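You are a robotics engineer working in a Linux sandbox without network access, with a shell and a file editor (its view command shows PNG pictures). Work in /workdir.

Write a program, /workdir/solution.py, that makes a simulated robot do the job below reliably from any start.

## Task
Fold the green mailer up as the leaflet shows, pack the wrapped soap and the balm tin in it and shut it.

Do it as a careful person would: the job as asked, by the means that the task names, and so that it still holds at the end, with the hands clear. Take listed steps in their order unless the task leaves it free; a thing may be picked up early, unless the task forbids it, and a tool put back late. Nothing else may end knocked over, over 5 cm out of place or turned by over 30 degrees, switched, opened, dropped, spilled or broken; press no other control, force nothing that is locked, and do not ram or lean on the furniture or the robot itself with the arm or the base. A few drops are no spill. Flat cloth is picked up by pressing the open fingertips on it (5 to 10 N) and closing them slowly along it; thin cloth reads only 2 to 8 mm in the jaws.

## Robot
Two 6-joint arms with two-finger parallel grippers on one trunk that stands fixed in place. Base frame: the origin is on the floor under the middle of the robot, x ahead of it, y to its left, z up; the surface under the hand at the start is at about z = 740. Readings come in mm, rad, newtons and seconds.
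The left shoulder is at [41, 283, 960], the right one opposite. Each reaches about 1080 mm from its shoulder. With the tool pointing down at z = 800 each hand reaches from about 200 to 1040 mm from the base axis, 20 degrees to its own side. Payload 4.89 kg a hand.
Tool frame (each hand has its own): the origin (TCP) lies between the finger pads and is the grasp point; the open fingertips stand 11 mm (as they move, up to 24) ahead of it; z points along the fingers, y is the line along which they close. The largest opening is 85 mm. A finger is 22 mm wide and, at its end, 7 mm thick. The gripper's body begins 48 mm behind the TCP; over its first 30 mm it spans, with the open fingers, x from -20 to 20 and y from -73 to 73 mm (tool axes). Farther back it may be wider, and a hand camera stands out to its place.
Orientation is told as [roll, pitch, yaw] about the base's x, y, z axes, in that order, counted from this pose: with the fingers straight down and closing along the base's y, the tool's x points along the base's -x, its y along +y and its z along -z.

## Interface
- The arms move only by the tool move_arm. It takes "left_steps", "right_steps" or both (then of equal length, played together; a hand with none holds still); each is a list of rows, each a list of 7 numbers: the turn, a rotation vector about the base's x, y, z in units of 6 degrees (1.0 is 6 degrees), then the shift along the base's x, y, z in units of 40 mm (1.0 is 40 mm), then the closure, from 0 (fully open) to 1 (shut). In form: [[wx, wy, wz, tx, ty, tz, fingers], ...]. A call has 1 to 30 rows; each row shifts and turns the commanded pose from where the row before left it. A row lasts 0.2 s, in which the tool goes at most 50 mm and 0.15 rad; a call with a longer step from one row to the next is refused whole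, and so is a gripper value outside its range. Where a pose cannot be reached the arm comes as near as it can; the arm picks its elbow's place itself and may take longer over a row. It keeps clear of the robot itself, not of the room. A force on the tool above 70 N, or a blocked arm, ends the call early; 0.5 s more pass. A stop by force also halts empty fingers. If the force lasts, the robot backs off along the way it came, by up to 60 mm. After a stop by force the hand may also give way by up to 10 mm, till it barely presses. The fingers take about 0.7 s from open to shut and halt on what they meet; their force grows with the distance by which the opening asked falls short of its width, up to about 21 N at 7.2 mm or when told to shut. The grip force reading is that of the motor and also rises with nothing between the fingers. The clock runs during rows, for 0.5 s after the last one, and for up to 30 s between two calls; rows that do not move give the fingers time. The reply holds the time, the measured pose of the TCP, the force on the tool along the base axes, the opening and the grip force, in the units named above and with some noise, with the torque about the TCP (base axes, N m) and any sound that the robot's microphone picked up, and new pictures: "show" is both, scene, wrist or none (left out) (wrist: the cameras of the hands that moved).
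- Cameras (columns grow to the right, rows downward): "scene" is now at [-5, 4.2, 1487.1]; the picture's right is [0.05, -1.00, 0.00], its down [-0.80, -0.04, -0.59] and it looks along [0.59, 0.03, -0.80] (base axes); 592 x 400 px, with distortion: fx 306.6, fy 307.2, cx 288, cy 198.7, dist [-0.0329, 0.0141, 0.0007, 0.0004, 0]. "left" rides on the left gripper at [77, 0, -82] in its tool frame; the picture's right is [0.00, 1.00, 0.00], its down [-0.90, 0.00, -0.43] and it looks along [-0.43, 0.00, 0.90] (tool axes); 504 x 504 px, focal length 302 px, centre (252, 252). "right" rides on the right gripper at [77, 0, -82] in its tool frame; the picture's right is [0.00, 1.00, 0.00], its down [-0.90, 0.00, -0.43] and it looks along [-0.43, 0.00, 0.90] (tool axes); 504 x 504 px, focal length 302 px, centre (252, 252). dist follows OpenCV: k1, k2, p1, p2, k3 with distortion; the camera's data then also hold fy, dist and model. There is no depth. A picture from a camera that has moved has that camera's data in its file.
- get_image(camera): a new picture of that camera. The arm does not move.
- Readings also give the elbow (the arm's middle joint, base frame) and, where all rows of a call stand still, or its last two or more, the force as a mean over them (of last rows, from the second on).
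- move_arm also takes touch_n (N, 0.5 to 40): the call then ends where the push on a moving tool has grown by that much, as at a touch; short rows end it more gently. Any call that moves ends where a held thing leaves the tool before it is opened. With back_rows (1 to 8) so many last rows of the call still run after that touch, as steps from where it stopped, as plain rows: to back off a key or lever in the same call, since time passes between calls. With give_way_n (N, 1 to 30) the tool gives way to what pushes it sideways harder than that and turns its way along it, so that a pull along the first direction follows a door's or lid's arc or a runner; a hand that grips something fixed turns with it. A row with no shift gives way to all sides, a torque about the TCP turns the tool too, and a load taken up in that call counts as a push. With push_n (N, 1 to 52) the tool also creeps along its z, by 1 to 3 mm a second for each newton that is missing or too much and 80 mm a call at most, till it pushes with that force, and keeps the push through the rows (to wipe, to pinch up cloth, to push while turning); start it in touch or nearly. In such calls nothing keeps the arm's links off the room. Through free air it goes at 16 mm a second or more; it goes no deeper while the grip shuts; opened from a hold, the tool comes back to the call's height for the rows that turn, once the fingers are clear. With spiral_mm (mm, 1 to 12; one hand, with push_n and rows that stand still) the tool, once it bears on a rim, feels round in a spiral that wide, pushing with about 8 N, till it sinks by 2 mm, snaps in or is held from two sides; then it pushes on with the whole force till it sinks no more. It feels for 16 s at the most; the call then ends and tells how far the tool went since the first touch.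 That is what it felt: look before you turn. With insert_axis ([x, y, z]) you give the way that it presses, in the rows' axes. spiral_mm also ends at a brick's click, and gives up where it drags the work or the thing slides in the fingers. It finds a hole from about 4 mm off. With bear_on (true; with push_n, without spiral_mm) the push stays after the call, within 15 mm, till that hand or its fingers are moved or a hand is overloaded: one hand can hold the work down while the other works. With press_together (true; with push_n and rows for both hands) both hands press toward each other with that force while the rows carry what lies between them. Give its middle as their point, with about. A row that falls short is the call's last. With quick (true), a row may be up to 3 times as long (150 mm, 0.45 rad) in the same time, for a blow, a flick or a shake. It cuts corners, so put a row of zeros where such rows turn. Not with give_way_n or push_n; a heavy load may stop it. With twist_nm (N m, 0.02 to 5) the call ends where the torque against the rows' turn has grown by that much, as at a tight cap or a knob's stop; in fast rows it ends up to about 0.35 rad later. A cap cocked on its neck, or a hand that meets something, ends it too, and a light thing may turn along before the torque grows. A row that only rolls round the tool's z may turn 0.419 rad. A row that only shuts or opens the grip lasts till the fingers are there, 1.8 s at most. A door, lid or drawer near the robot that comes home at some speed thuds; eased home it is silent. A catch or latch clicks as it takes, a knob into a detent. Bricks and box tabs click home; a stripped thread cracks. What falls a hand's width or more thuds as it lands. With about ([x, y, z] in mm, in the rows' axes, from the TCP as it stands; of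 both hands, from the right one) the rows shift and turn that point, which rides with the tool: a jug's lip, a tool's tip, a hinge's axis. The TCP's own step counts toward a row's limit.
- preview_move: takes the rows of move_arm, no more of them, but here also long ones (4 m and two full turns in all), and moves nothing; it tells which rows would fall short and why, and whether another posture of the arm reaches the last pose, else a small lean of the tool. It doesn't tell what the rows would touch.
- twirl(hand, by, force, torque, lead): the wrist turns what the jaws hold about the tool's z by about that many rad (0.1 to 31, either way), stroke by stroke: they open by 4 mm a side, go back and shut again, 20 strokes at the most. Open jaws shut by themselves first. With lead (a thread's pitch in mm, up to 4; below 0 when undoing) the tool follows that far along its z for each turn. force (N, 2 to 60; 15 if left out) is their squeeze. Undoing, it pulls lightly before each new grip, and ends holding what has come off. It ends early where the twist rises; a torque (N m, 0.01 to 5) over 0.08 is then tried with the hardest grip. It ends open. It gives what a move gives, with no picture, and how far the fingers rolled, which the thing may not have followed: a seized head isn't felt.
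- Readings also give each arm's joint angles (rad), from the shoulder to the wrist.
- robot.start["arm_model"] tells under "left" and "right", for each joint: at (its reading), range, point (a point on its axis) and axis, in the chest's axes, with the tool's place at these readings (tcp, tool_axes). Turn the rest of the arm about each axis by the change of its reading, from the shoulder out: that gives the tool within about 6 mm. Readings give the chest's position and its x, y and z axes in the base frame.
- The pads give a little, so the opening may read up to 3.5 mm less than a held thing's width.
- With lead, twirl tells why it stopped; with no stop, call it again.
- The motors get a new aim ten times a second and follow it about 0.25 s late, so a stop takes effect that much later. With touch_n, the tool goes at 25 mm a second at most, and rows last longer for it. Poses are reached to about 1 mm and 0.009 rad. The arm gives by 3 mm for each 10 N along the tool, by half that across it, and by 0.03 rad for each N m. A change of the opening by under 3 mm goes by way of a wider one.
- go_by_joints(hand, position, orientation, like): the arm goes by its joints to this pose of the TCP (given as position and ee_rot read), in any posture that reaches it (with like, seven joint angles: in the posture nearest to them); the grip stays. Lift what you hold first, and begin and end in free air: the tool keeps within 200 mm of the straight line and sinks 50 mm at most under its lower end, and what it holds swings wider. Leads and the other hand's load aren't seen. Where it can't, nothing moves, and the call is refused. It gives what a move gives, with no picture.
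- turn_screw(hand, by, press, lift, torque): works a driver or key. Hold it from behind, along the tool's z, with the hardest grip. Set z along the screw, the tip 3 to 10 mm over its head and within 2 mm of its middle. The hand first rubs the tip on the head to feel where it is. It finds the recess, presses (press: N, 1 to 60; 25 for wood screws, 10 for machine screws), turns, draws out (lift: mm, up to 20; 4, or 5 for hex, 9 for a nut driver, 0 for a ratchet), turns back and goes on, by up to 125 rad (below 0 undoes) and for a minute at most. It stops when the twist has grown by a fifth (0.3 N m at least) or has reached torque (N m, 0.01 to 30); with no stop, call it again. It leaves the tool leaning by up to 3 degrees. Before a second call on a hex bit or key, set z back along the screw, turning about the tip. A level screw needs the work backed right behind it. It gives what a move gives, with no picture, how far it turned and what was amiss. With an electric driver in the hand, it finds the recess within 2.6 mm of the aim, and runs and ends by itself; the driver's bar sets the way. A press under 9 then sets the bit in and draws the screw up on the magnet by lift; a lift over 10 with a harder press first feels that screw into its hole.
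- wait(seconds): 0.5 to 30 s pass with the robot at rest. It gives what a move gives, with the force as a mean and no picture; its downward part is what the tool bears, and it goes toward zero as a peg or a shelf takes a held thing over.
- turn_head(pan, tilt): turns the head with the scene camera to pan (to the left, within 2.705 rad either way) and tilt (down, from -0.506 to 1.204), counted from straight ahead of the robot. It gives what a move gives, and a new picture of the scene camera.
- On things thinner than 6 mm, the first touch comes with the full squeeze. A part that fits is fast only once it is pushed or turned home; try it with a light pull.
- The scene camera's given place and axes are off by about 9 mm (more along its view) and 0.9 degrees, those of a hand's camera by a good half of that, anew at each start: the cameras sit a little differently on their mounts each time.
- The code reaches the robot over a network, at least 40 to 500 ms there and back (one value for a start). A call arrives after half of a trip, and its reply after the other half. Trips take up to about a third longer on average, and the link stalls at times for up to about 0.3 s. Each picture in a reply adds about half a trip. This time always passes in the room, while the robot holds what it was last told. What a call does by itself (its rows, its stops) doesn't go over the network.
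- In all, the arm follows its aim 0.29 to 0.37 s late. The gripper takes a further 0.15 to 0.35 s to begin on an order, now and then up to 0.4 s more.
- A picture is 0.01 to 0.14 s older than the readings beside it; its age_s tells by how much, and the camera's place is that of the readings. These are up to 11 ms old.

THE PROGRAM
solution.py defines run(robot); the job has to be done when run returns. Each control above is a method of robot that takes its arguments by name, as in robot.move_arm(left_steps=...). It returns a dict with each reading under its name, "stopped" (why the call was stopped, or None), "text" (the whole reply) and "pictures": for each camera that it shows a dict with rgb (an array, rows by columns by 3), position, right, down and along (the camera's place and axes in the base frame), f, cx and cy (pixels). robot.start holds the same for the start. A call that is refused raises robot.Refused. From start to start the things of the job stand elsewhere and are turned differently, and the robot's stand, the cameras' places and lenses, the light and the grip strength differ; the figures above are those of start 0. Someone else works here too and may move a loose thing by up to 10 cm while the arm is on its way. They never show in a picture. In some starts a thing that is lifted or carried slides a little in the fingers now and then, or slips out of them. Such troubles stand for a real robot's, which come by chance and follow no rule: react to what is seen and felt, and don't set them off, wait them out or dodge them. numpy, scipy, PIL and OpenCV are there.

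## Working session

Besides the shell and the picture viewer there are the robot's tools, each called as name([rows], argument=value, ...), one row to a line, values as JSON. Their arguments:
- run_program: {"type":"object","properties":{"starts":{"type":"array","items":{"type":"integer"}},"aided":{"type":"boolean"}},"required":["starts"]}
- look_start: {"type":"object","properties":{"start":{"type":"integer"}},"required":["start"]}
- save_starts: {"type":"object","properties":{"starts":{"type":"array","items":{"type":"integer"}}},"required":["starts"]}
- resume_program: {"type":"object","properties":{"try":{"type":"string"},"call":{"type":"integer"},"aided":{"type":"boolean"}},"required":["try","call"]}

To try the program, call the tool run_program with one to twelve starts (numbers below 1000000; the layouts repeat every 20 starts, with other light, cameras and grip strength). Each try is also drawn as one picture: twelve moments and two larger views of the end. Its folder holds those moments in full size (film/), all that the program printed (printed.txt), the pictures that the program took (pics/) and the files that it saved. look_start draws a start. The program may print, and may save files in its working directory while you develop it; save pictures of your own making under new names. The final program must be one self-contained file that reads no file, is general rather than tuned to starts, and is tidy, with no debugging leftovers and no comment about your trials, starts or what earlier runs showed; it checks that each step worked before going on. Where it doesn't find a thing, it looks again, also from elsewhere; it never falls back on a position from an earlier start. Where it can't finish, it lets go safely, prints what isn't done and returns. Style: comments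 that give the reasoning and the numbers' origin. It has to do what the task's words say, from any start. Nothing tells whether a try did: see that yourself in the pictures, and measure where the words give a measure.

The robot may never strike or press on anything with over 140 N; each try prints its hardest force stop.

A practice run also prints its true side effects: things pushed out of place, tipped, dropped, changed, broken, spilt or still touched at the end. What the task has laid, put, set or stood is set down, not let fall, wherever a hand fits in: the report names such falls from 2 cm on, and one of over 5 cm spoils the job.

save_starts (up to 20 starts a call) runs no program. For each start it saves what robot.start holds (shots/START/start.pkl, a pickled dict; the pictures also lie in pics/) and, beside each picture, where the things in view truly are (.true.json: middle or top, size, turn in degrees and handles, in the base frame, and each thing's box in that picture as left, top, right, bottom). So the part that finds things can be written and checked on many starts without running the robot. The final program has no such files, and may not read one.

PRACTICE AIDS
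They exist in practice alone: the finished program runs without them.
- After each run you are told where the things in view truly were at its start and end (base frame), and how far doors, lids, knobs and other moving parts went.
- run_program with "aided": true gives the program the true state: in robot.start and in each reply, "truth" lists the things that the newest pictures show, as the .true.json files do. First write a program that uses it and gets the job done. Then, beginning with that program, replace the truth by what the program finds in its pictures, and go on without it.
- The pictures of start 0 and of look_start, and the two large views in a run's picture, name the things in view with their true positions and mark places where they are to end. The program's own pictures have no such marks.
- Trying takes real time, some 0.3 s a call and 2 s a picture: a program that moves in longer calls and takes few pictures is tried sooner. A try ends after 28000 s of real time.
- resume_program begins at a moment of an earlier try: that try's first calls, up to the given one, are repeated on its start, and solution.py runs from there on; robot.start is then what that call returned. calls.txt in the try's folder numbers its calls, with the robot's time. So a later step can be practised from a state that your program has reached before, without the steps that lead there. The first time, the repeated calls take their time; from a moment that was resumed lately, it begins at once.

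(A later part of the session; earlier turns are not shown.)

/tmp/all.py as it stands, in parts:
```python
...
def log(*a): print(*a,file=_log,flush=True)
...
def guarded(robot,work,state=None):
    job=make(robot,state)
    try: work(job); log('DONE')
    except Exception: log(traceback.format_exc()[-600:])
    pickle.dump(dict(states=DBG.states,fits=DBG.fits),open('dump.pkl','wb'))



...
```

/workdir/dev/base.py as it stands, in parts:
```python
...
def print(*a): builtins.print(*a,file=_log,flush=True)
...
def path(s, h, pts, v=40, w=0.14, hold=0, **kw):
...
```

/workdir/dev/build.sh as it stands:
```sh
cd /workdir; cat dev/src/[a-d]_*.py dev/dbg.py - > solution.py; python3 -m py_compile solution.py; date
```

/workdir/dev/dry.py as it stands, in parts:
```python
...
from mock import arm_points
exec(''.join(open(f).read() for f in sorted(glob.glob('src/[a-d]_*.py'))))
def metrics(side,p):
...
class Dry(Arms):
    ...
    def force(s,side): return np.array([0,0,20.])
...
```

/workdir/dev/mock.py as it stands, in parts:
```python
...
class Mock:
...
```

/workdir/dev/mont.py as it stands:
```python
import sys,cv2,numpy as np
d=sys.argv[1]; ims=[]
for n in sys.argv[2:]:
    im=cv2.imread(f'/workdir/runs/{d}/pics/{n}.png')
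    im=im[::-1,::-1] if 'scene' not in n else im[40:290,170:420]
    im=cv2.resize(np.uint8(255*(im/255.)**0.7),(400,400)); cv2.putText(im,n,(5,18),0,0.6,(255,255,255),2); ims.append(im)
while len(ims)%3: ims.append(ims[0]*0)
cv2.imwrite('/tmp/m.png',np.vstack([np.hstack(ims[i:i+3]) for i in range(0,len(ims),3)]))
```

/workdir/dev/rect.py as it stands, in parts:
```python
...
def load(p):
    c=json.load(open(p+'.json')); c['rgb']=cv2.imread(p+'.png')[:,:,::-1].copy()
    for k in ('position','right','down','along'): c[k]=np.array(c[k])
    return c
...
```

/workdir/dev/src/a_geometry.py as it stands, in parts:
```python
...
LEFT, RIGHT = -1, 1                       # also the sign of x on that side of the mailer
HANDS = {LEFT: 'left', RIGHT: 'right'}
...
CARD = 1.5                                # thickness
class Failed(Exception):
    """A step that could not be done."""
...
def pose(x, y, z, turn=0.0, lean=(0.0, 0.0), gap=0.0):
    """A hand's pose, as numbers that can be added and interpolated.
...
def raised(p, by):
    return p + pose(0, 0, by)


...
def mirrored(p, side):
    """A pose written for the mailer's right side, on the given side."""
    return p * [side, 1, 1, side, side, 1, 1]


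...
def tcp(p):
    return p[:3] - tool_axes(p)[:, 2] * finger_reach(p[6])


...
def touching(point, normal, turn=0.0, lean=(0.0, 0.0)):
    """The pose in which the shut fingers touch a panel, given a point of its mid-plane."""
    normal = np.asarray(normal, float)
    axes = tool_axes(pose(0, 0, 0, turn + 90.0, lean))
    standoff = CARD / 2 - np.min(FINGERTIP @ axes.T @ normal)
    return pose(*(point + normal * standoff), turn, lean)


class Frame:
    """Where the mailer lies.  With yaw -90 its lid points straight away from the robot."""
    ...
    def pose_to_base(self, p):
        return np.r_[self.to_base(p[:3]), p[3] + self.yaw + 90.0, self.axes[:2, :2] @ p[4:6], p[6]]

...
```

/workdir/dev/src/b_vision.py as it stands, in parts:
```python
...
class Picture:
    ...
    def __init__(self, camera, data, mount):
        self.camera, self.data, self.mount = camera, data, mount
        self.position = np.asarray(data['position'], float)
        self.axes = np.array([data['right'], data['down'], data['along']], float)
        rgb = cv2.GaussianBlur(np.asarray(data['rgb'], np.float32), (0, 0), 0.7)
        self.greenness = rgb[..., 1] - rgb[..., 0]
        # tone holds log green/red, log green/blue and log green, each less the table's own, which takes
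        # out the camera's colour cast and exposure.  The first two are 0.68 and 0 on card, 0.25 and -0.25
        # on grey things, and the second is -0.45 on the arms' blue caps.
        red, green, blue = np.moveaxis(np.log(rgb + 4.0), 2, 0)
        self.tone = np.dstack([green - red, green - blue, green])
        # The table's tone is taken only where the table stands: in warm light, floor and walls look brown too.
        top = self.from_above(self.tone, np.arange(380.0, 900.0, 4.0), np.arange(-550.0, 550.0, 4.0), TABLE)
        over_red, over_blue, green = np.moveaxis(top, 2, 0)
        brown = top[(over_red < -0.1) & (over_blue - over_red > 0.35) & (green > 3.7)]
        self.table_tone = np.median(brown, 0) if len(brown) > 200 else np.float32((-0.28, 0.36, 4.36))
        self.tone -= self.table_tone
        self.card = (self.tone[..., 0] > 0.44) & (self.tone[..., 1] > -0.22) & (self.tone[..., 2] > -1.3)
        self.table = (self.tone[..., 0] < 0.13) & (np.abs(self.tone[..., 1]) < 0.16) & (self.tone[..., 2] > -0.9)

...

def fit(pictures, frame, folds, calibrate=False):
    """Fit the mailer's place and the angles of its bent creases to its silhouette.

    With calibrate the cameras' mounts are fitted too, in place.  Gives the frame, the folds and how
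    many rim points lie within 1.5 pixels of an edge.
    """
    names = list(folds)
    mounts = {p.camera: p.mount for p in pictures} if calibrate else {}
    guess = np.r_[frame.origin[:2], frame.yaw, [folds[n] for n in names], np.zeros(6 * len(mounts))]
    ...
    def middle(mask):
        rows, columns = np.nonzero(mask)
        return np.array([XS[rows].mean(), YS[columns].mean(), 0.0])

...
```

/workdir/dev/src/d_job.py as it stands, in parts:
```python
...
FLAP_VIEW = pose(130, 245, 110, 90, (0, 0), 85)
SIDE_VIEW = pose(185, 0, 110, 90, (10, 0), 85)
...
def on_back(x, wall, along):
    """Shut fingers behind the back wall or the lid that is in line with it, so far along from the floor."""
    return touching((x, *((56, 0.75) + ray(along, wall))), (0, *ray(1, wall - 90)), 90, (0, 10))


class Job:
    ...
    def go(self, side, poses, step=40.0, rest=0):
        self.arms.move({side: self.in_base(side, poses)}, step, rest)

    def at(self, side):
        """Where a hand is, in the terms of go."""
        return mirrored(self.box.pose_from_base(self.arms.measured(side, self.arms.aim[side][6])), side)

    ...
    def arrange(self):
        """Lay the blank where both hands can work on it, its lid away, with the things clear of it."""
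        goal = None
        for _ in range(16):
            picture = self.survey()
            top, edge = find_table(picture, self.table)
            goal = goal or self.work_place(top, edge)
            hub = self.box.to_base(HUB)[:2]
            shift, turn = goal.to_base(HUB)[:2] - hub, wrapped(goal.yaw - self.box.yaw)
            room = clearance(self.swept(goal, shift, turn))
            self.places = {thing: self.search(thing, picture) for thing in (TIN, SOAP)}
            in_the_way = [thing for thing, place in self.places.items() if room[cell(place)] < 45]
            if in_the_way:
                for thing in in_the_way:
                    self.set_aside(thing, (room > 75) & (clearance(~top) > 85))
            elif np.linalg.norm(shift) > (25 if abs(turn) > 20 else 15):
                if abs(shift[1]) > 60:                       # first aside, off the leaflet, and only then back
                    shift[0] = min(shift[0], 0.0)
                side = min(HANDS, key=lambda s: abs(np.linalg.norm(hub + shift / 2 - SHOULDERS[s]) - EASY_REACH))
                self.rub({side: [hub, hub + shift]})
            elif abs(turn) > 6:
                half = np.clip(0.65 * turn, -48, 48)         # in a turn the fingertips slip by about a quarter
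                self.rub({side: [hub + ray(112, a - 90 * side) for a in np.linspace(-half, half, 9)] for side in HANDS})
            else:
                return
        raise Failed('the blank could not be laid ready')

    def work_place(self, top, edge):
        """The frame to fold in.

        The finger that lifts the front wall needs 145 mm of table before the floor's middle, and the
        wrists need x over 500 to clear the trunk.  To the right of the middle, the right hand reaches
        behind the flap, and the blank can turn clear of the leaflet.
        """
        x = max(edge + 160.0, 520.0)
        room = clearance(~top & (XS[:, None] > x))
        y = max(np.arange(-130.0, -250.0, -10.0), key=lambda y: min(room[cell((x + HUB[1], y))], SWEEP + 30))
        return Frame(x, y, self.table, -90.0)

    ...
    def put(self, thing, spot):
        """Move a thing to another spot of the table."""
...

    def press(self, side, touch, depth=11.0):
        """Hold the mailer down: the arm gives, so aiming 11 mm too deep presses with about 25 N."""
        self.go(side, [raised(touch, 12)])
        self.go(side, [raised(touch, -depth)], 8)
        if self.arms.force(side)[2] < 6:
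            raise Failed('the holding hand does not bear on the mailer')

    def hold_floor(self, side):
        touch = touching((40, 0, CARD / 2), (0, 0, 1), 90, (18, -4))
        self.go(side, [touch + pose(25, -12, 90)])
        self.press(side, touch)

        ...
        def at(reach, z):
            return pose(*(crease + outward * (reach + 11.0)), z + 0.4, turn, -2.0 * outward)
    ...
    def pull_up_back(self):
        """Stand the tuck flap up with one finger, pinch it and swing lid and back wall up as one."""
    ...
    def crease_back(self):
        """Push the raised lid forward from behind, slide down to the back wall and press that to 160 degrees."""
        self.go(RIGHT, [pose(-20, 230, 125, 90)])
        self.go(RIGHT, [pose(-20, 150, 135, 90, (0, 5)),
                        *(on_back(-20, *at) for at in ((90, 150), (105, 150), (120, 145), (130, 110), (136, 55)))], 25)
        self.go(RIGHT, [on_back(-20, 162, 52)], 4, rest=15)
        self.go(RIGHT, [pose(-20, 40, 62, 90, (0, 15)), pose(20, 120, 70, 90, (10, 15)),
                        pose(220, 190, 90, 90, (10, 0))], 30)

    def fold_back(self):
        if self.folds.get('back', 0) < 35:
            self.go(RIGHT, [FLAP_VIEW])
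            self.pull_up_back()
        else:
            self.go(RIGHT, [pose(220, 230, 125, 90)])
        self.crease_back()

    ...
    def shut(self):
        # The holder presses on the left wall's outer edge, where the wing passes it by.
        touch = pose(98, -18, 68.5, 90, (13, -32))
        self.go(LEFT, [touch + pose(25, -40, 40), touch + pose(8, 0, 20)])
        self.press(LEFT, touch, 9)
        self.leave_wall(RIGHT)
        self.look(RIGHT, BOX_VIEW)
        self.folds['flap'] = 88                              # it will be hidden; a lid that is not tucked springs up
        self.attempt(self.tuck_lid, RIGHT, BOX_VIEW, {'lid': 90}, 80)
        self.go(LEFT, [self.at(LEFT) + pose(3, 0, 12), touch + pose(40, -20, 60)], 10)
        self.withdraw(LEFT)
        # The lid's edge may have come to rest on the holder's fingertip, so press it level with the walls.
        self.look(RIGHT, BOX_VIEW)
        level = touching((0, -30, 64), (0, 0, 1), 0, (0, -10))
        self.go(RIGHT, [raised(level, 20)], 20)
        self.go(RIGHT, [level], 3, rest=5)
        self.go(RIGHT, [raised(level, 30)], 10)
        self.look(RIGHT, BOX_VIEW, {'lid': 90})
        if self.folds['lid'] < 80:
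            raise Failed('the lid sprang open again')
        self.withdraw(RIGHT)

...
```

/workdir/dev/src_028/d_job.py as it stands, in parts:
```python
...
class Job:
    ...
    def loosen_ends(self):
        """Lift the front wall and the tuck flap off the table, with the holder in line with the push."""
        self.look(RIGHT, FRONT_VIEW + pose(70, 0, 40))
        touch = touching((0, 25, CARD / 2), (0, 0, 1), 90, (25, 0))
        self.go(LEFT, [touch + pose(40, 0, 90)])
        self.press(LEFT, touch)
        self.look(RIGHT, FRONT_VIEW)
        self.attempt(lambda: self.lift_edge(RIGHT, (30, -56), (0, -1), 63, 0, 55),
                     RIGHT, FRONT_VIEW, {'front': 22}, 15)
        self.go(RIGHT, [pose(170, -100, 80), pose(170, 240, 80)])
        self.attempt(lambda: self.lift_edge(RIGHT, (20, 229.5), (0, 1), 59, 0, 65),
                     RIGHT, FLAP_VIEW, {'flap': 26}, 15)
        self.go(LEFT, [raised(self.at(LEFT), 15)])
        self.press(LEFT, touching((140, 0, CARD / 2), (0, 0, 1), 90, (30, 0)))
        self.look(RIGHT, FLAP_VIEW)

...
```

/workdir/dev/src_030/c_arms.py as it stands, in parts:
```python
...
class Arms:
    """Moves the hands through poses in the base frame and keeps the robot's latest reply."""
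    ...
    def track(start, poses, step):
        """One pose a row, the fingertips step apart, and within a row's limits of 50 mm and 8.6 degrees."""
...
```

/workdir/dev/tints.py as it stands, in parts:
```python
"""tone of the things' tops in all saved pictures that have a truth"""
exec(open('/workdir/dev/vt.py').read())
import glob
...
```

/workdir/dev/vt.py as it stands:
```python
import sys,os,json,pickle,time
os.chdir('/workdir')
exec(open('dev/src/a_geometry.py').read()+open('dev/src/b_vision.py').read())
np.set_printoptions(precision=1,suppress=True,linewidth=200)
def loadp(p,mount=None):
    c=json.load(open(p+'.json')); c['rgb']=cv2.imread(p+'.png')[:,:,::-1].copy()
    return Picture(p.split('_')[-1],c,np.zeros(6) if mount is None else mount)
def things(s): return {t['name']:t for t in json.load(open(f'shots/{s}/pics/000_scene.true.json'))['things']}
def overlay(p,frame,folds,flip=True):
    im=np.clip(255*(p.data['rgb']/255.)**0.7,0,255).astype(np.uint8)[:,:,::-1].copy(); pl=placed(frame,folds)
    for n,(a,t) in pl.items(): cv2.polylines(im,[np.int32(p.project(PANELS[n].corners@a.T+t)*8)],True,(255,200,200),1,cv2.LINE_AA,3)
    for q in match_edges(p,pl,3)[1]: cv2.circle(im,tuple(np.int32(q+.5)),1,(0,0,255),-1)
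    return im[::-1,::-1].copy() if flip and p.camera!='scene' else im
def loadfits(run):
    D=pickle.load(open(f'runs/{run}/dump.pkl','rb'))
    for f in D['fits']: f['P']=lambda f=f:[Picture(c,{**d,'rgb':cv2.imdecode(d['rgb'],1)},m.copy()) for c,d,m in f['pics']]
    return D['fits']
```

View /tmp/m.png

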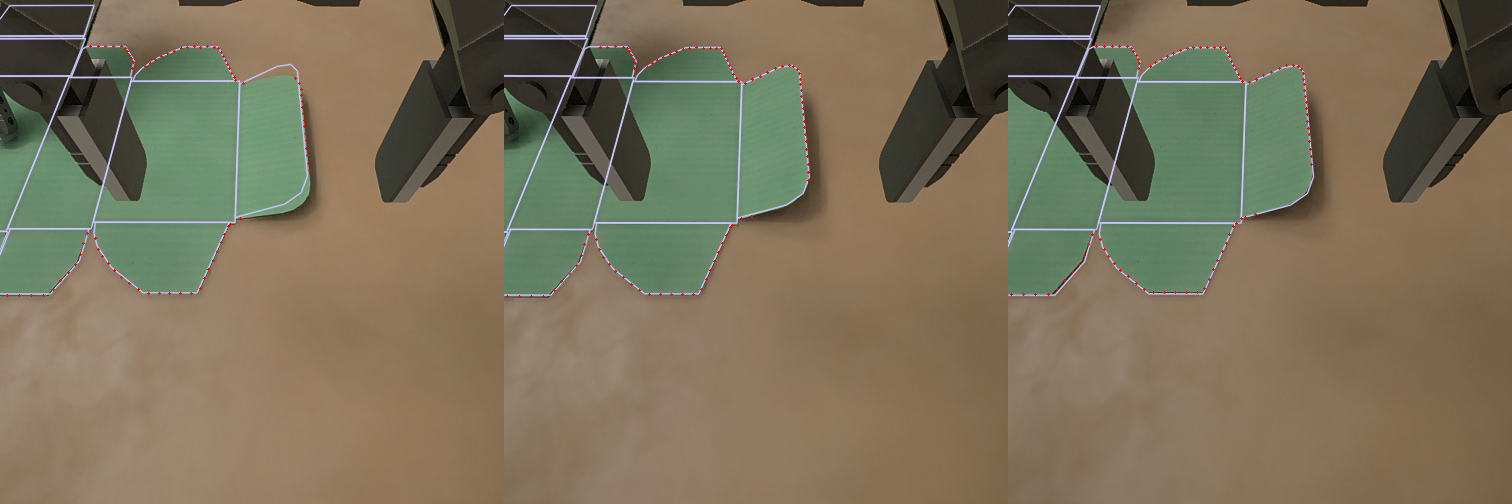

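```bash
cd /workdir && cat > /tmp/aim.py <<'EOF'
exec(open('/workdir/dev/vt.py').read())
def tcp_of(c):
    A=np.array([c['right'],c['down'],c['along']]); R=A.T@np.array([[0,1,0],[-.9025,0,-.4307],[-.4307,0,.9025]]); return np.array(c['position'])-R@[77,0,-82],R
for s in (20,27,31,35,66):
    D=pickle.load(open(f'runs/029_start{s}/dump.pkl','rb'))
    for h,n in HANDS.items():
        o=[]
        for f in D['fits']:
            if f['calibrate'] or f['pics'][0][0]!=n or len(f['pics'])!=2 or (o and o[-1][0]==f['call']): continue
            p,R=tcp_of(f['pics'][0][1]); a=np.array(D['states'][f['call']]['aim'][h]); o.append((f['call'],p-tcp(a)))
        print(s,n,' '.join(f"{c}:{e[0]:.0f},{e[1]:.0f},{e[2]:.0f}" for c,e in o).replace('-0','0'))
    print('   stops',[l.split()[0] for l,m in zip(open(f'runs/029_start{s}/log.txt'),list(open(f'runs/029_start{s}/log.txt'))[1:]) if '!!' in m and 'heard' not in m and l[0]=='#'])
EOF
python3 /tmp/aim.py; cat runs/029_start*/log.txt | grep '!!' | sed 's/[0-9]\+/N/g' | sort | uniq -c | sort -rn | head
```

```text
20 left 79:-1,2,3 85:-1,0,0 92:0,-3,2 143:-2,1,1 152:-2,-1,2 203:-2,-2,2 210:-1,0,0 228:-2,-1,2 244:0,-1,-1 287:0,0,1 315:1,-1,2 322:1,-1,0
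20 right 96:0,-1,-1 102:0,-1,-1 109:-1,0,1 115:-2,0,1 130:0,-1,-3 136:-1,-1,0 159:-1,3,1 168:-1,1,0 177:0,2,0 184:-2,1,-1 234:-1,-1,-1 251:-2,1,-1 260:-3,1,-1 280:-1,0,0 292:-1,0,1 299:0,1,0 306:0,-1,-1 330:1,1,-2 337:-1,1,0 342:0,0,0
   stops ['#18', '#29', '#191', '#217', '#219', '#246', '#269', '#282']
27 left 58:0,0,0 64:-1,0,1 71:-2,-1,0 122:0,-1,1 131:0,-1,1 182:0,-1,-1 189:0,0,-1 206:0,-2,0 222:0,-2,1 265:-1,-2,0 293:0,-2,1 300:0,-1,2
27 right 75:-2,0,-1 81:-1,0,-1 88:-2,0,0 94:-2,0,-1 109:-1,1,-2 115:-1,1,-1 138:-1,2,-2 147:-1,2,-1 156:-1,2,-2 163:-2,1,-1 212:0,0,-1 229:-1,1,-1 238:-1,0,-1 258:-2,0,-2 270:-1,1,-1 277:-1,1,-1 284:-1,0,0 308:-1,1,0 315:-1,1,1 320:-1,1,1
   stops ['#18', '#29', '#169', '#171', '#196', '#224', '#260']
31 left 58:1,0,2 64:1,0,0 71:0,0,1 122:2,0,1 131:2,0,1 181:4,1,2 188:3,0,-1 207:2,0,1 223:2,0,1 257:0,0,1 285:0,0,0 292:1,0,1
31 right 75:-1,0,3 81:-2,0,2 88:-1,-2,0 94:-1,-1,0 109:-1,0,0 115:-1,-1,0 138:-2,-3,0 147:-1,-2,0 156:-2,-3,-1 163:-1,0,-1 213:-1,-2,-1 230:-1,0,-2 239:-1,0,-1 250:0,1,-2 262:1,-2,0 269:0,-2,1 276:0,-1,1 300:-1,-2,-1 307:-1,-2,1 312:0,-2,1
   stops ['#18', '#29', '#195', '#201', '#225', '#252']
35 left 65:-3,-2,1 71:-2,1,0 78:-2,-1,3 129:-1,-2,1 138:-1,0,0 187:0,-1,0 194:-1,-1,2 211:0,-2,1 227:0,-1,1 261:-1,0,0 289:0,0,1 295:0,0,0
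35 right 82:-2,1,0 88:0,1,0 95:1,-1,0 101:1,-1,0 116:2,-1,-2 122:1,-1,-1 145:0,-2,-1 154:2,-2,-1 163:1,-1,-1 170:2,-1,1 217:0,1,0 234:0,0,0 243:0,0,1 254:-1,0,0 266:0,1,-1 273:-1,2,-1 280:0,2,-1 303:0,2,1 310:0,0,1 315:1,1,1
   stops ['#18', '#201', '#229', '#256']
66 left 82:-2,-2,0 88:-2,1,1 95:-2,0,0 146:-1,-1,0 155:1,-1,0 204:2,-2,-2 211:0,-1,0 227:1,-1,-1 243:-1,-2,1 277:0,-1,0 305:1,-1,0 312:-1,-1,1
66 right 99:-2,0,-2 105:-2,0,0 112:-2,-1,-1 118:-2,0,0 133:0,-2,-1 139:-1,-1,0 162:0,1,-3 171:-2,-2,-2 180:-3,-2,-2 187:-3,-2,0 233:0,-2,-1 250:0,0,0 259:0,-1,1 270:1,2,4 282:-1,0,-1 289:-1,0,0 296:-2,-1,-1 320:-2,0,-2 327:-1,-1,-1 332:-2,-1,-1
   stops ['#18', '#26', '#37', '#46', '#218', '#245', '#272']
     24   !! stopped in row N (right hand): the force on the tool changed by as much as was asked; the commanded pose now lies on the row's lin
     22   !! heard: click, click
     13   !! stopped in row N (left hand): the held thing left the tool
     12   !! stopped in row N (right hand): the held thing left the tool
     11   !! stopped in row N (left hand): the force on the tool changed by as much as was asked; the commanded pose now lies on the row's lin
      9   !! stopped in row N (right hand): the force on the tool changed by as much as was asked; the commanded pose now lies on the row's li
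      2   !! stopped in row N (left hand): the force on the tool changed by as much as was asked; the commanded pose now lies on the row's line
```

```bash
cd /workdir && sh dev/build.sh <<'EOF'
def work(job):
    A=job.arms; job.table=741.
    A.aim[RIGHT]=Frame(531.3,-129.5,741,-93.2).pose_to_base(FLAP_VIEW)
    A.aim[LEFT]=Frame(531.3,-129.5,741,-93.2).pose_to_base(mirrored(raised(touching((140, 0, CARD / 2), (0, 0, 1), 90, (30, 0)),-11),LEFT))
    job.box=Frame(531.1,-127.8,741,-93.2)
    job.fold_back()
    job.go(RIGHT,[SIDE_VIEW],rest=2); log(job.at(RIGHT))
def run(robot): guarded(robot,work)
EOF
```

```text
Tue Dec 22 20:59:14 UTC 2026
```

resume_program(try="032_start1000", call=122, aided=true)

```text
start 1000: the program ran to its end; ended at 302 s after 13 calls; force stops 0; side effects: gift box left side is still touched; picture: runs/035_start1000/film.png
truly, at the start (base frame, mm): green mailer middle [616.0, -50.0, 741.0], turned 74.0 degrees; wrapped soap middle [428.0, 369.0, 750.0], turned 40.0 degrees; green mailer inside top [612.0, -49.0, 742.0], turned 74.0 degrees; balm tin middle [525.0, -326.0, 749.0], turned 74.0 degrees; green mailer right back ear middle [565.0, 83.0, 741.0], turned to 0.0 degrees (shut 90.0, open 0.0); green mailer right lid wing middle [477.0, 101.0, 741.0], turned to 0.0 degrees (shut 90.0, open 0.0); green mailer right inner wall middle [669.0, 134.0, 741.0], turned to 0.0 degrees (shut 90.0, open 0.0); green mailer right wall top middle [660.0, 101.0, 741.0], turned to 0.0 degrees (shut 90.0, open 0.0); green mailer right outer wall middle [650.0, 69.0, 741.0], turned to -0.0 degrees (shut 90.0, open 0.0); green mailer lid middle [448.0, -1.0, 741.0], turned to -0.0 degrees (shut 90.0, open 0.0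); green mailer back wall middle [532.0, -25.0, 741.0], turned to -0.0 degrees (shut 90.0, open 0.0); green mailer tuck flap middle [368.0, 22.0, 741.0], turned to -0.0 degrees (shut 90.0, open 0.0); green mailer right front ear middle [731.0, 35.0, 741.0], turned to -0.0 degrees (shut 90.0, open 0.0); green mailer left wall top middle [573.0, -201.0, 741.0], turned to 0.0 degrees (shut 90.0, open 0.0); green mailer left front ear middle [668.0, -182.0, 741.0], turned to -0.0 degrees (shut 90.0, open 0.0); green mailer left inner wall middle [564.0, -233.0, 741.0], turned to 0.0 degrees (shut 90.0, open 0.0)
truly, at the end (base frame, mm): green mailer middle [531.0, -128.0, 741.0], turned -93.0 degrees; wrapped soap middle [428.0, 369.0, 750.0], turned 40.0 degrees; green mailer inside top [535.0, -128.0, 742.0], turned -93.0 degrees; balm tin middle [519.0, -523.0, 749.0], turned 74.0 degrees; green mailer left wall top middle [540.0, 29.0, 741.0], turned to 2.0 degrees (shut 90.0, open 0.0); green mailer left outer wall middle [538.0, -5.0, 741.0], turned to -0.1 degrees (shut 90.0, open 0.0); green mailer left inner wall middle [542.0, 63.0, 742.0], turned to 0.0 degrees (shut 90.0, open 0.0); green mailer left back ear middle [597.0, -19.0, 772.0], turned to -12.9 degrees (shut 90.0, open 0.0); green mailer right lid wing middle [553.0, -236.0, 856.0], turned to 0.5 degrees (shut 90.0, open 0.0); green mailer left front ear middle [454.0, -10.0, 753.0], turned to 0.4 degrees (shut 90.0, open 0.0); green mailer left lid wing middle [565.0, -23.0, 855.0], turned to 0.7 degrees (shut 90.0, open 0.0); green mailer right inner wall middle [521.0, -319.0, 741.0], turned to 0.0 degrees (shut 90.0, open 0.0); green mailer right wall top middle [523.0, -285.0, 741.0], turned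 to 0.1 degrees (shut 90.0, open 0.0); green mailer right back ear middle [584.0, -244.0, 772.0], turned to -12.9 degrees (shut 90.0, open 0.0); green mailer right outer wall middle [525.0, -251.0, 741.0], turned to -0.0 degrees (shut 90.0, open 0.0); green mailer right front ear middle [441.0, -236.0, 753.0], turned to 0.2 degrees (shut 90.0, open 0.0)
truly, parts that move: green mailer right back ear turns from 90 (shut) to 0 (open) degrees: 0 at the start, -33.9 to 0.4 on the way, -12.9 at the end; green mailer right lid wing turns from 90 (shut) to 0 (open) degrees: 0 at the start, 0 to 0.6 on the way, 0.5 at the end; green mailer right inner wall turns from 90 (shut) to 0 (open) degrees: 0 at the start, 0 to 0 on the way, 0 at the end; green mailer right wall top turns from 90 (shut) to 0 (open) degrees: 0 at the start, 0 to 0.2 on the way, 0.1 at the end; green mailer right outer wall turns from 90 (shut) to 0 (open) degrees: -0 at the start, -0 to 0.1 on the way, -0 at the end; green mailer lid turns from 90 (shut) to 0 (open) degrees: -0 at the start, -0.1 to 25 on the way, 20.6 at the end; green mailer back wall turns from 90 (shut) to 0 (open) degrees: -0 at the start, -0.1 to 155 on the way, 94.1 at the end; green mailer tuck flap turns from 90 (shut) to 0 (open) degrees: -0 at the start, -0 to 88.6 on the way, 43.9 at the end
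```

```bash
cd /workdir; cat $(ls -d runs/* | tail -1)/log.txt | cut -c1-220
```

```text
#1 t261 fold_back: Lf[2,-5,26] F=22 T=26 lt=2
#2 t264 pull_up_back: Lf[0,-6,26] 
#3 t268 pull_up_back: Lf[0,-6,26] Rf[0,2,1] T=84
#4 t271 pull_up_back: Lf[0,-5,25] Rf[0,-3,1] T=89
#5 t277 pull_up_back: Lf[3,-3,25] Rf[2,-1,3] B=107 L=6 T=20
#6 t280 pull_up_back: Lf[3,-3,25] Rf[0,0,-2] B=62 L=2 T=33
#7 t282 pull_up_back: Lf[2,-2,25] B=54 T=37
#8 t284 pull_up_back: Lf[4,-3,25] B=48
#9 t285 crease_back: Lf[3,-3,25] 
#10 t291 crease_back: Lf[3,-2,25] B=134 L=25 T=46
#11 t296 crease_back: Lf[2,-2,25] Rf[1,4,12] B=155 L=20 lbe=-34 rbe=-34
#12 t300 crease_back: Lf[0,-4,25] B=94 T=44 lbe=-13 rbe=-13
#13 t302 : Lf[0,-3,25] 
[186.3  -3.1 110.4  90.2  10.    0.1  85. ]
DONE
```

```bash
cd /workdir && cat > /tmp/m1.py <<'EOF'
import sys,glob,os
sys.path.insert(0,'/workdir/dev'); os.chdir('/workdir/dev'); import mock
exec(''.join(open(f).read() for f in sorted(glob.glob('src/[a-d]_*.py'))))
from multiprocessing import Pool
W={'old':[pose(-20,230,125,90),pose(-20,150,135,90,(0,5))],
   'arc':[pose(-20,250,110,90),pose(-20,190,142,90,(0,5)),pose(-20,150,153,90,(0,10))],
   'arc2':[pose(-20,245,115,90,(0,5)),pose(-20,190,148,90,(0,10)),pose(-20,140,160,90,(0,10))]}
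def one(a):
    k,B,dy,dz=a
    M=mock.Mock((540,-130,-90),tin=(500,-600)); M.put(B=B,T=37,F=22); j=Job(M); j.box=Frame(540,-130,740,-90)
    M.m.geom_friction[M.hg['r'],0]=0.9
    j.go(RIGHT,[pose(-20,210,280,90)]); j.press(LEFT, touching((140, 0, CARD / 2), (0, 0, 1), 90, (30, 0)))
    j.box=Frame(540+dy,-130,740+dz,-90); R=[]; w=M.watch
    M.watch=lambda:R.append((M.ang('T'),M.ang('L'),np.linalg.norm(M.cf('right'))))
    j.go(RIGHT,[pose(-20,210,235,90),W[k][0]])
    j.go(RIGHT,W[k][1:]+[on_back(-20,*at) for at in ((90,150),(105,150),(120,145),(130,110),(136,55))],25)
    R=np.array(R); return f"T{R[:,0].max():.0f} L{R[:,1].max():.0f} F{R[:,2].max():.0f} B{M.ang('B'):.0f}"
C=[(48,0,0),(48,-4,0),(48,0,-4),(48,0,4),(44,0,0),(53,0,0)]
with Pool(8) as p:
    for k in W: print(k,p.map(one,[(k,*c) for c in C]))
EOF
python3 /tmp/m1.py
```

```text
old ['T44 L137 F7 B48', 'T125 L118 F3 B6', 'T49 L141 F32 B45', 'T42 L133 F11 B50', 'T41 L-1 F0 B34', 'T66 L136 F5 B51']
arc ['T62 L155 F12 B5', 'T56 L153 F10 B12', 'T60 L157 F11 B7', 'T66 L153 F11 B4', 'T72 L154 F15 B5', 'T46 L130 F11 B66']
arc2 ['T66 L149 F15 B49', 'T57 L152 F11 B14', 'T55 L157 F11 B7', 'T75 L151 F11 B2', 'T87 L152 F11 B0', 'T48 L131 F5 B62']
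```

```bash
cd /workdir && cat > /tmp/push.py <<'EOF'
def work(job):
    A=job.arms; job.table=741.
    A.aim[RIGHT]=Frame(531.3,-129.5,741,-93.2).pose_to_base(FLAP_VIEW)
    job.box=Frame(531.1,-127.8,741,-93.2)
    job.go(RIGHT,[FLAP_VIEW]); job.pull_up_back()
    job.go(RIGHT,WAY[:1])
    for p in Arms.track(WAY[0],WAY[1:]+[on_back(-20,*at) for at in ((90,150),(105,150),(120,145),(130,110),(136,55))],18):
        job.go(RIGHT,[p]); log('      at',p[1:3])
def run(robot): guarded(robot,work)
EOF
(cat /tmp/push.py; echo "WAY=[pose(-20,230,125,90),pose(-20,150,135,90,(0,5))]") | sh dev/build.sh
```

```text
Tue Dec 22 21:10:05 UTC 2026
```

resume_program(try="032_start1000", call=122, aided=true)

```text
start 1000: the program ran to its end; ended at 314 s after 32 calls; force stops 0; side effects: gift box back is still touched; gift box left side is still touched; picture: runs/036_start1000/film.png
truly, at the start (base frame, mm): green mailer middle [616.0, -50.0, 741.0], turned 74.0 degrees; wrapped soap middle [428.0, 369.0, 750.0], turned 40.0 degrees; green mailer inside top [612.0, -49.0, 742.0], turned 74.0 degrees; balm tin middle [525.0, -326.0, 749.0], turned 74.0 degrees; green mailer right back ear middle [565.0, 83.0, 741.0], turned to 0.0 degrees (shut 90.0, open 0.0); green mailer right lid wing middle [477.0, 101.0, 741.0], turned to 0.0 degrees (shut 90.0, open 0.0); green mailer right inner wall middle [669.0, 134.0, 741.0], turned to 0.0 degrees (shut 90.0, open 0.0); green mailer right wall top middle [660.0, 101.0, 741.0], turned to 0.0 degrees (shut 90.0, open 0.0); green mailer right outer wall middle [650.0, 69.0, 741.0], turned to -0.0 degrees (shut 90.0, open 0.0); green mailer lid middle [448.0, -1.0, 741.0], turned to -0.0 degrees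 (shut 90.0, open 0.0); green mailer back wall middle [532.0, -25.0, 741.0], turned to -0.0 degrees (shut 90.0, open 0.0); green mailer tuck flap middle [368.0, 22.0, 741.0], turned to -0.0 degrees (shut 90.0, open 0.0); green mailer right front ear middle [731.0, 35.0, 741.0], turned to -0.0 degrees (shut 90.0, open 0.0); green mailer left wall top middle [573.0, -201.0, 741.0], turned to 0.0 degrees (shut 90.0, open 0.0); green mailer left front ear middle [668.0, -182.0, 741.0], turned to -0.0 degrees (shut 90.0, open 0.0); green mailer left inner wall middle [564.0, -233.0, 741.0], turned to 0.0 degrees (shut 90.0, open 0.0)
truly, at the end (base frame, mm): green mailer middle [531.0, -128.0, 741.0], turned -93.0 degrees; wrapped soap middle [428.0, 369.0, 750.0], turned 40.0 degrees; green mailer inside top [535.0, -128.0, 742.0], turned -93.0 degrees; balm tin middle [519.0, -523.0, 749.0], turned 74.0 degrees; green mailer left wall top middle [540.0, 29.0, 741.0], turned to 2.0 degrees (shut 90.0, open 0.0); green mailer left outer wall middle [538.0, -5.0, 741.0], turned to -0.1 degrees (shut 90.0, open 0.0); green mailer left inner wall middle [542.0, 63.0, 742.0], turned to 0.0 degrees (shut 90.0, open 0.0); green mailer back wall middle [565.0, -130.0, 764.0], turned to 133.5 degrees (shut 90.0, open 0.0); green mailer left back ear middle [573.0, -17.0, 763.0], turned to 0.0 degrees (shut 90.0, open 0.0); green mailer lid middle [491.0, -126.0, 804.0], turned to 28.4 degrees (shut 90.0, open 0.0); green mailer left lid wing middle [496.0, -19.0, 804.0], turned to 0.7 degrees (shut 90.0, open 0.0); green mailer left front ear middle [454.0, -10.0, 753.0], turned to 0.4 degrees (shut 90.0, open 0.0); green mailer front wall middle [446.0, -123.0, 753.0], turned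 to 22.4 degrees (shut 90.0, open 0.0); green mailer right back ear middle [560.0, -243.0, 763.0], turned to 0.3 degrees (shut 90.0, open 0.0); green mailer right lid wing middle [484.0, -232.0, 805.0], turned to 0.5 degrees (shut 90.0, open 0.0); green mailer tuck flap middle [414.0, -121.0, 808.0], turned to 46.4 degrees (shut 90.0, open 0.0)
truly, parts that move: green mailer right back ear turns from 90 (shut) to 0 (open) degrees: 0 at the start, 0 to 0.4 on the way, 0.3 at the end; green mailer right lid wing turns from 90 (shut) to 0 (open) degrees: 0 at the start, 0 to 0.6 on the way, 0.5 at the end; green mailer right inner wall turns from 90 (shut) to 0 (open) degrees: 0 at the start, 0 to 0 on the way, 0 at the end; green mailer right wall top turns from 90 (shut) to 0 (open) degrees: 0 at the start, 0 to 0 on the way, 0 at the end; green mailer right outer wall turns from 90 (shut) to 0 (open) degrees: -0 at the start, -0 to -0 on the way, -0 at the end; green mailer lid turns from 90 (shut) to 0 (open) degrees: -0 at the start, -0.1 to 52.8 on the way, 28.4 at the end; green mailer back wall turns from 90 (shut) to 0 (open) degrees: -0 at the start, -0 to 133.5 on the way, 133.5 at the end; green mailer tuck flap turns from 90 (shut) to 0 (open) degrees: -0 at the start, -0 to 88.6 on the way, 46.4 at the end
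```

```bash
cd /workdir; sed -E 's/ t[0-9]+ [a-z_]*: Lf\[[^]]*\]//' $(ls -d runs/* | tail -1)/log.txt | tail -n +7 | tr -d '\n' | tr -s ' ' | sed 's/#/\n#/g'; ls $(ls -d runs/* | tail -1)/film
```

```text
#7 B=54 T=38
#8 B=48
#9 
#10 at [214. 127.]
#11 T=50 at [198. 129.]
#12 B=50 T=56 at [182. 131.]
#13 Rf[0,2,2] B=53 T=60 at [166. 133.]
#14 Rf[-3,3,6] B=41 L=28 at [150. 135.]
#15 Rf[-2,1,2] B=36 L=45 T=53 at [133.8 138.2]
#16 Rf[1,0,3] B=39 L=50 T=52 at [117.5 141.3]
#17 Rf[2,0,2] B=43 L=53 T=49 at [101.3 144.4]
#18 Rf[2,1,1] B=50 at [ 85.1 147.6]
#19 Rf[-2,0,2] B=59 L=48 at [ 68.8 150.8]
#20 B=64 L=46 T=47 at [ 54.8 149.9]
#21 B=69 at [ 40.9 149.1]
#22 B=76 L=43 at [ 26.9 148.2]
#23 B=83 L=41 at [ 14.3 142. ]
#24 B=90 at [ 1.8 135.8]
#25 B=94 at [-10.8 129.6]
#26 B=99 at [-10.8 115.9]
#27 Rf[0,1,2] B=103 at [-10.7 102.1]
#28 B=109 at [-10.7 88.4]
#29 B=114 at [-3.1 76.9]
#30 B=119 L=39 at [ 4.5 65.4]
#31 B=127 L=34 at [12.1 53.8]
#32 B=133 L=28 at [19.7 42.3]DONE00_259s.png
01_259s.png
02_259s.png
03_259s.png
04_277s.png
05_277s.png
06_291s.png
07_291s.png
08_307s.png
09_307s.png
10_314s.png
11_314s.png
```

```bash
cd /workdir && (cat /tmp/push.py; echo "WAY=[pose(-20,y,z,90,(0,10)) for y,z in ((258,82),(194,113),(157,125),(125,134))]") | sh dev/build.sh
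```

```text
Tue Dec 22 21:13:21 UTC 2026
```

resume_program(try="032_start1000", call=122, aided=true)

```text
start 1000: the program ran to its end; ended at 318 s after 35 calls; force stops 0; side effects: gift box back is still touched; gift box left side is still touched; picture: runs/037_start1000/film.png
truly, at the start (base frame, mm): green mailer middle [616.0, -50.0, 741.0], turned 74.0 degrees; wrapped soap middle [428.0, 369.0, 750.0], turned 40.0 degrees; green mailer inside top [612.0, -49.0, 742.0], turned 74.0 degrees; balm tin middle [525.0, -326.0, 749.0], turned 74.0 degrees; green mailer right back ear middle [565.0, 83.0, 741.0], turned to 0.0 degrees (shut 90.0, open 0.0); green mailer right lid wing middle [477.0, 101.0, 741.0], turned to 0.0 degrees (shut 90.0, open 0.0); green mailer right inner wall middle [669.0, 134.0, 741.0], turned to 0.0 degrees (shut 90.0, open 0.0); green mailer right wall top middle [660.0, 101.0, 741.0], turned to 0.0 degrees (shut 90.0, open 0.0); green mailer right outer wall middle [650.0, 69.0, 741.0], turned to -0.0 degrees (shut 90.0, open 0.0); green mailer lid middle [448.0, -1.0, 741.0], turned to -0.0 degrees (shut 90.0, open 0.0); green mailer back wall middle [532.0, -25.0, 741.0], turned to -0.0 degrees (shut 90.0, open 0.0); green mailer tuck flap middle [368.0, 22.0, 741.0], turned to -0.0 degrees (shut 90.0, open 0.0); green mailer right front ear middle [731.0, 35.0, 741.0], turned to -0.0 degrees (shut 90.0, open 0.0); green mailer left wall top middle [573.0, -201.0, 741.0], turned to 0.0 degrees (shut 90.0, open 0.0); green mailer left front ear middle [668.0, -182.0, 741.0], turned to -0.0 degrees (shut 90.0, open 0.0); green mailer left inner wall middle [564.0, -233.0, 741.0], turned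 to 0.0 degrees (shut 90.0, open 0.0)
truly, at the end (base frame, mm): green mailer middle [532.0, -128.0, 741.0], turned -93.0 degrees; wrapped soap middle [428.0, 369.0, 750.0], turned 40.0 degrees; green mailer inside top [536.0, -128.0, 742.0], turned -93.0 degrees; balm tin middle [519.0, -523.0, 749.0], turned 74.0 degrees; green mailer left wall top middle [540.0, 29.0, 741.0], turned to 2.1 degrees (shut 90.0, open 0.0); green mailer left outer wall middle [539.0, -5.0, 741.0], turned to -0.1 degrees (shut 90.0, open 0.0); green mailer left inner wall middle [542.0, 63.0, 742.0], turned to 0.0 degrees (shut 90.0, open 0.0); green mailer back wall middle [565.0, -130.0, 764.0], turned to 133.5 degrees (shut 90.0, open 0.0); green mailer left back ear middle [573.0, -17.0, 763.0], turned to 0.0 degrees (shut 90.0, open 0.0); green mailer lid middle [505.0, -127.0, 826.0], turned to 1.7 degrees (shut 90.0, open 0.0); green mailer left lid wing middle [510.0, -20.0, 827.0], turned to 0.6 degrees (shut 90.0, open 0.0); green mailer left front ear middle [454.0, -10.0, 753.0], turned to 0.4 degrees (shut 90.0, open 0.0); green mailer front wall middle [446.0, -123.0, 753.0], turned to 22.4 degrees (shut 90.0, open 0.0); green mailer tuck flap middle [437.0, -123.0, 864.0], turned to 46.0 degrees (shut 90.0, open 0.0); green mailer right lid wing middle [498.0, -233.0, 827.0], turned to 0.5 degrees (shut 90.0, open 0.0); green mailer right back ear middle [560.0, -243.0, 763.0], turned to 0.2 degrees (shut 90.0, open 0.0)
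truly, parts that move: green mailer right back ear turns from 90 (shut) to 0 (open) degrees: 0 at the start, 0 to 0.4 on the way, 0.2 at the end; green mailer right lid wing turns from 90 (shut) to 0 (open) degrees: 0 at the start, 0 to 0.6 on the way, 0.5 at the end; green mailer right inner wall turns from 90 (shut) to 0 (open) degrees: 0 at the start, 0 to 0 on the way, 0 at the end; green mailer right wall top turns from 90 (shut) to 0 (open) degrees: 0 at the start, 0 to 0 on the way, 0 at the end; green mailer right outer wall turns from 90 (shut) to 0 (open) degrees: -0 at the start, -0 to -0 on the way, -0 at the end; green mailer lid turns from 90 (shut) to 0 (open) degrees: -0 at the start, -0.1 to 5.9 on the way, 1.7 at the end; green mailer back wall turns from 90 (shut) to 0 (open) degrees: -0 at the start, -0 to 133.5 on the way, 133.5 at the end; green mailer tuck flap turns from 90 (shut) to 0 (open) degrees: -0 at the start, -0 to 88.4 on the way, 46 at the end
```

```bash
cd /workdir; sed -E 's/ t[0-9]+ [a-z_]*: Lf\[[^]]*\]//' $(ls -d runs/* | tail -1)/log.txt | tail -n +7 | tr -d '\n' | tr -s ' ' | sed 's/#/\n#/g'
```

```text
#7 B=54 T=38
#8 B=48
#9 
#10 at [242. 89.8]
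#11 at [226. 97.5]
#12 at [210. 105.2]
#13 B=51 T=46 at [194. 113.]
#14 B=53 T=50 at [181.7 117. ]
#15 B=56 T=54 at [169.3 121. ]
#16 B=59 at [157. 125.]
#17 Rf[1,1,-1] B=63 at [141. 129.5]
#18 B=69 T=49 at [125. 134.]
#19 B=74 T=47 at [111. 138.2]
#20 B=78 at [ 96.9 142.4]
#21 B=83 at [ 82.9 146.6]
#22 B=87 L=4 at [ 68.8 150.8]
#23 B=92 at [ 54.8 149.9]
#24 B=97 at [ 40.9 149.1]
#25 B=101 at [ 26.9 148.2]
#26 B=106 L=5 at [ 14.3 142. ]
#27 B=110 at [ 1.8 135.8]
#28 B=116 at [-10.8 129.6]
#29 B=119 at [-10.8 115.9]
#30 B=122 at [-10.7 102.1]
#31 B=127 at [-10.7 88.4]
#32 at [-3.1 76.9]
#33 B=129 at [ 4.5 65.4]
#34 B=131 L=3 at [12.1 53.8]
#35 Rf[1,0,2] B=134 L=2 at [19.7 42.3]DONE
```

```bash
cd /workdir && python3 - <<'EOF'
def rep(old,new,p='dev/src/d_job.py'):
    s=open(p).read(); assert s.count(old)==1,(p,old); open(p,'w').write(s.replace(old,new))
rep('''        """Push the raised lid forward from behind, slide down to the back wall and press that to 160 degrees."""
        self.go(RIGHT, [pose(-20, 230, 125, 90)])
        self.go(RIGHT, [pose(-20, 150, 135, 90, (0, 5)),
                        *(on_back(-20, *at) for at in ((90, 150), (105, 150), (120, 145), (130, 110), (136, 55)))], 25)
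''','''        """Push the raised lid forward from behind, slide down to the back wall and press that to 160 degrees.

        The fingertips rise on the arc of the lid's edge and 25 mm under it: if that edge caught where the
        fingers widen, the lid would buckle.
        """
        arc = [pose(-20, y, z, 90, (0, 10)) for y, z in ((245, 88), (194, 113), (157, 125), (125, 134))]
        over = [on_back(-20, *at) for at in ((90, 150), (105, 150), (120, 145), (130, 110), (136, 55))]
        self.go(RIGHT, arc[:1])
        self.go(RIGHT, arc[1:] + over, 25)
''')
rep("[pose(220, 230, 125, 90)]","[pose(220, 245, 100, 90)]")
rep('''    def press(self, side, touch, depth=11.0):
        """Hold the mailer down: the arm gives, so aiming 11 mm too deep presses with about 25 N."""
        self.go(side, [raised(touch, 12)])
        self.go(side, [raised(touch, -depth)], 8)
        if self.arms.force(side)[2] < 6:
            raise Failed('the holding hand does not bear on the mailer')
''','''    def press(self, side, touch):
        """Hold the mailer down: the arm gives, so aiming 11 mm too deep presses with 15 to 25 N.

        A hand that feels too little tries again, deeper and nearer the mailer's middle.
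        """
        for inward, depth in ((0, 11), (2, 14), (5, 16)):
            self.go(side, [touch + pose(-inward, 0, 12)])
            self.go(side, [touch + pose(-inward, 0, -depth)], 8)
            if self.arms.force(side)[2] > 9:
                return
        raise Failed('the holding hand does not bear on the mailer')
''')
rep("(0, 0, 1), 90, (18, -4))","(0, 0, 1), 90, (21, -7))          # leaning clear of the flap")
rep("touch = pose(98, -18, 68.5, 90, (13, -32))","touch = pose(96.5, -18, 68.5, 90, (13, -32))")
rep("self.press(LEFT, touch, 9)","self.press(LEFT, touch)")
EOF
python3 dev/dry.py "[(508,-135,-85),(510,-120,-96),(625,-125,-90),(530,-190,-90)]" 2>&1 | cut -c1-130; printf 'def run(robot): whole(robot)\n' | sh dev/build.sh; cp -r dev/src dev/src_038
```

```text
== (508, -135, -85)
fold_frontR            u 217 D 227..367 x 165 q6 98 sing 0.97 [ -32 -136    9    0    0  -30]
== (510, -120, -96)
== (625, -125, -90)
loosen_endsR           u 388 D 494..797 x 438 q6 93 sing 0.91 [142 -11 178  54  15   0]
lift_edgeR             u 453 D 455..804 x 510 q6 97 sing 1.00 [239   0   0  90  -2   0]
pull_up_backR          u 376 D 388..784 x 342 q6 86 sing 0.96 [-20 -32 187  90   0 -43]
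crease_backR           u 566 D 585..817 x 566 q6 98 sing 0.98 [-20 -11  88  90   0  10]
== (530, -190, -90)
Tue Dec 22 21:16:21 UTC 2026
```

```bash
cd /workdir && python3 - <<'EOF'
def rep(old,new,p='dev/src/d_job.py'):
    s=open(p).read(); assert s.count(old)==1,(p,old); open(p,'w').write(s.replace(old,new))
rep('''        arc = [pose(-20, y, z, 90, (0, 10)) for y, z in ((245, 88), (194, 113), (157, 125), (125, 134))]
''','''        arc = [pose(-20, y, z, 90, (0, lean)) for y, z, lean in ((242, 97, 2), (194, 113, 10), (140, 130, 10))]
''')
EOF
python3 dev/dry.py "[(625,-125,-90),(630,-115,-96),(630,-115,-84)]" 2>&1 | cut -c1-130; printf 'def run(robot): whole(robot)\n' | sh dev/build.sh; cp dev/src/* dev/src_038/; cat dev/items.py | head -30
```

```text
== (625, -125, -90)
loosen_endsR           u 388 D 494..797 x 438 q6 93 sing 0.91 [142 -11 178  54  15   0]
lift_edgeR             u 453 D 455..804 x 510 q6 97 sing 1.00 [239   0   0  90  -2   0]
pull_up_backR          u 376 D 388..784 x 342 q6 86 sing 0.96 [-20 -32 187  90   0 -43]
== (630, -115, -96)
loosen_endsR           u 388 D 487..792 x 438 q6 88 sing 0.91 [137   3 169  60  16   0]
lift_edgeR             u 434 D 437..799 x 493 q6 90 sing 1.00 [239   0   0  90  -2   0]
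pull_up_backR          u 402 D 415..783 x 350 q6 81 sing 0.92 [-20 -32 187  90   0 -43]
== (630, -115, -84)
loosen_endsR           u 390 D 504..816 x 439 q6 96 sing 0.91 [211 -59 232  26   8   0]
lift_edgeR             u 484 D 486..822 x 542 q6 102 sing 1.00 [236   0  -1  90  -2   0]
pull_up_backR          u 372 D 384..799 x 347 q6 89 sing 0.98 [-20 -32 187  90   0 -43]
crease_backR           u 575 D 594..794 x 569 q6 102 sing 0.98 [-20 -11  88  90   0  10]
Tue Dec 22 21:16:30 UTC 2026
"""one line per start: the steps that handled the things, and where the things truly were"""
import re,glob,sys
for d in sorted(glob.glob(f'/workdir/runs/{sys.argv[1]}_*')):
    out=[]; last={}; L=open(d+'/log.txt').read()
    for l in L.split('\n'):
        m=re.match(r'  \w+ (tin|soap) by (\w+): (.*?) true \[(.*?)\] (\S+) tilt (\S+)',l)
        if m:
            c=tuple(round(float(v)) for v in m.group(4).split(','))
            if last.get(m.group(1))!=c or m.group(3)=='None': out.append(f"{m.group(1)[0]}{c[0]},{c[1]}"+('?' if m.group(3)=='None' else '')+(f' tilt{m.group(6)}' if float(m.group(6))>3 else ''))
            last[m.group(1)]=c
    print(d.split('_')[-1],' '.join(out),'| lock',len(re.findall(' lock:',L)),'rub',len(re.findall(' rub:',L))//4,'lift',len(re.findall(' lift_edge:',L))//4,'stops',re.findall(r'(\w+):.*\n.*passed its limit',L))
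```

```bash
cd /workdir && python3 - <<'EOF'
def rep(old,new,p='dev/src/d_job.py'):
    s=open(p).read(); assert s.count(old)==1,(p,old); open(p,'w').write(s.replace(old,new))
rep("(25 if abs(turn) > 20 else 15)","(25 if abs(turn) > 20 else 12)")
rep("elif abs(turn) > 6:","elif abs(turn) > 4:")
rep("for _ in range(16):","for _ in range(20):")
rep("max(edge + 160.0, 520.0)","max(edge + 157.0, 520.0)")
EOF
printf 'def run(robot): whole(robot)\n' | sh dev/build.sh; cp dev/src/* dev/src_038/
```

```text
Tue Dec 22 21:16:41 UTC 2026
```

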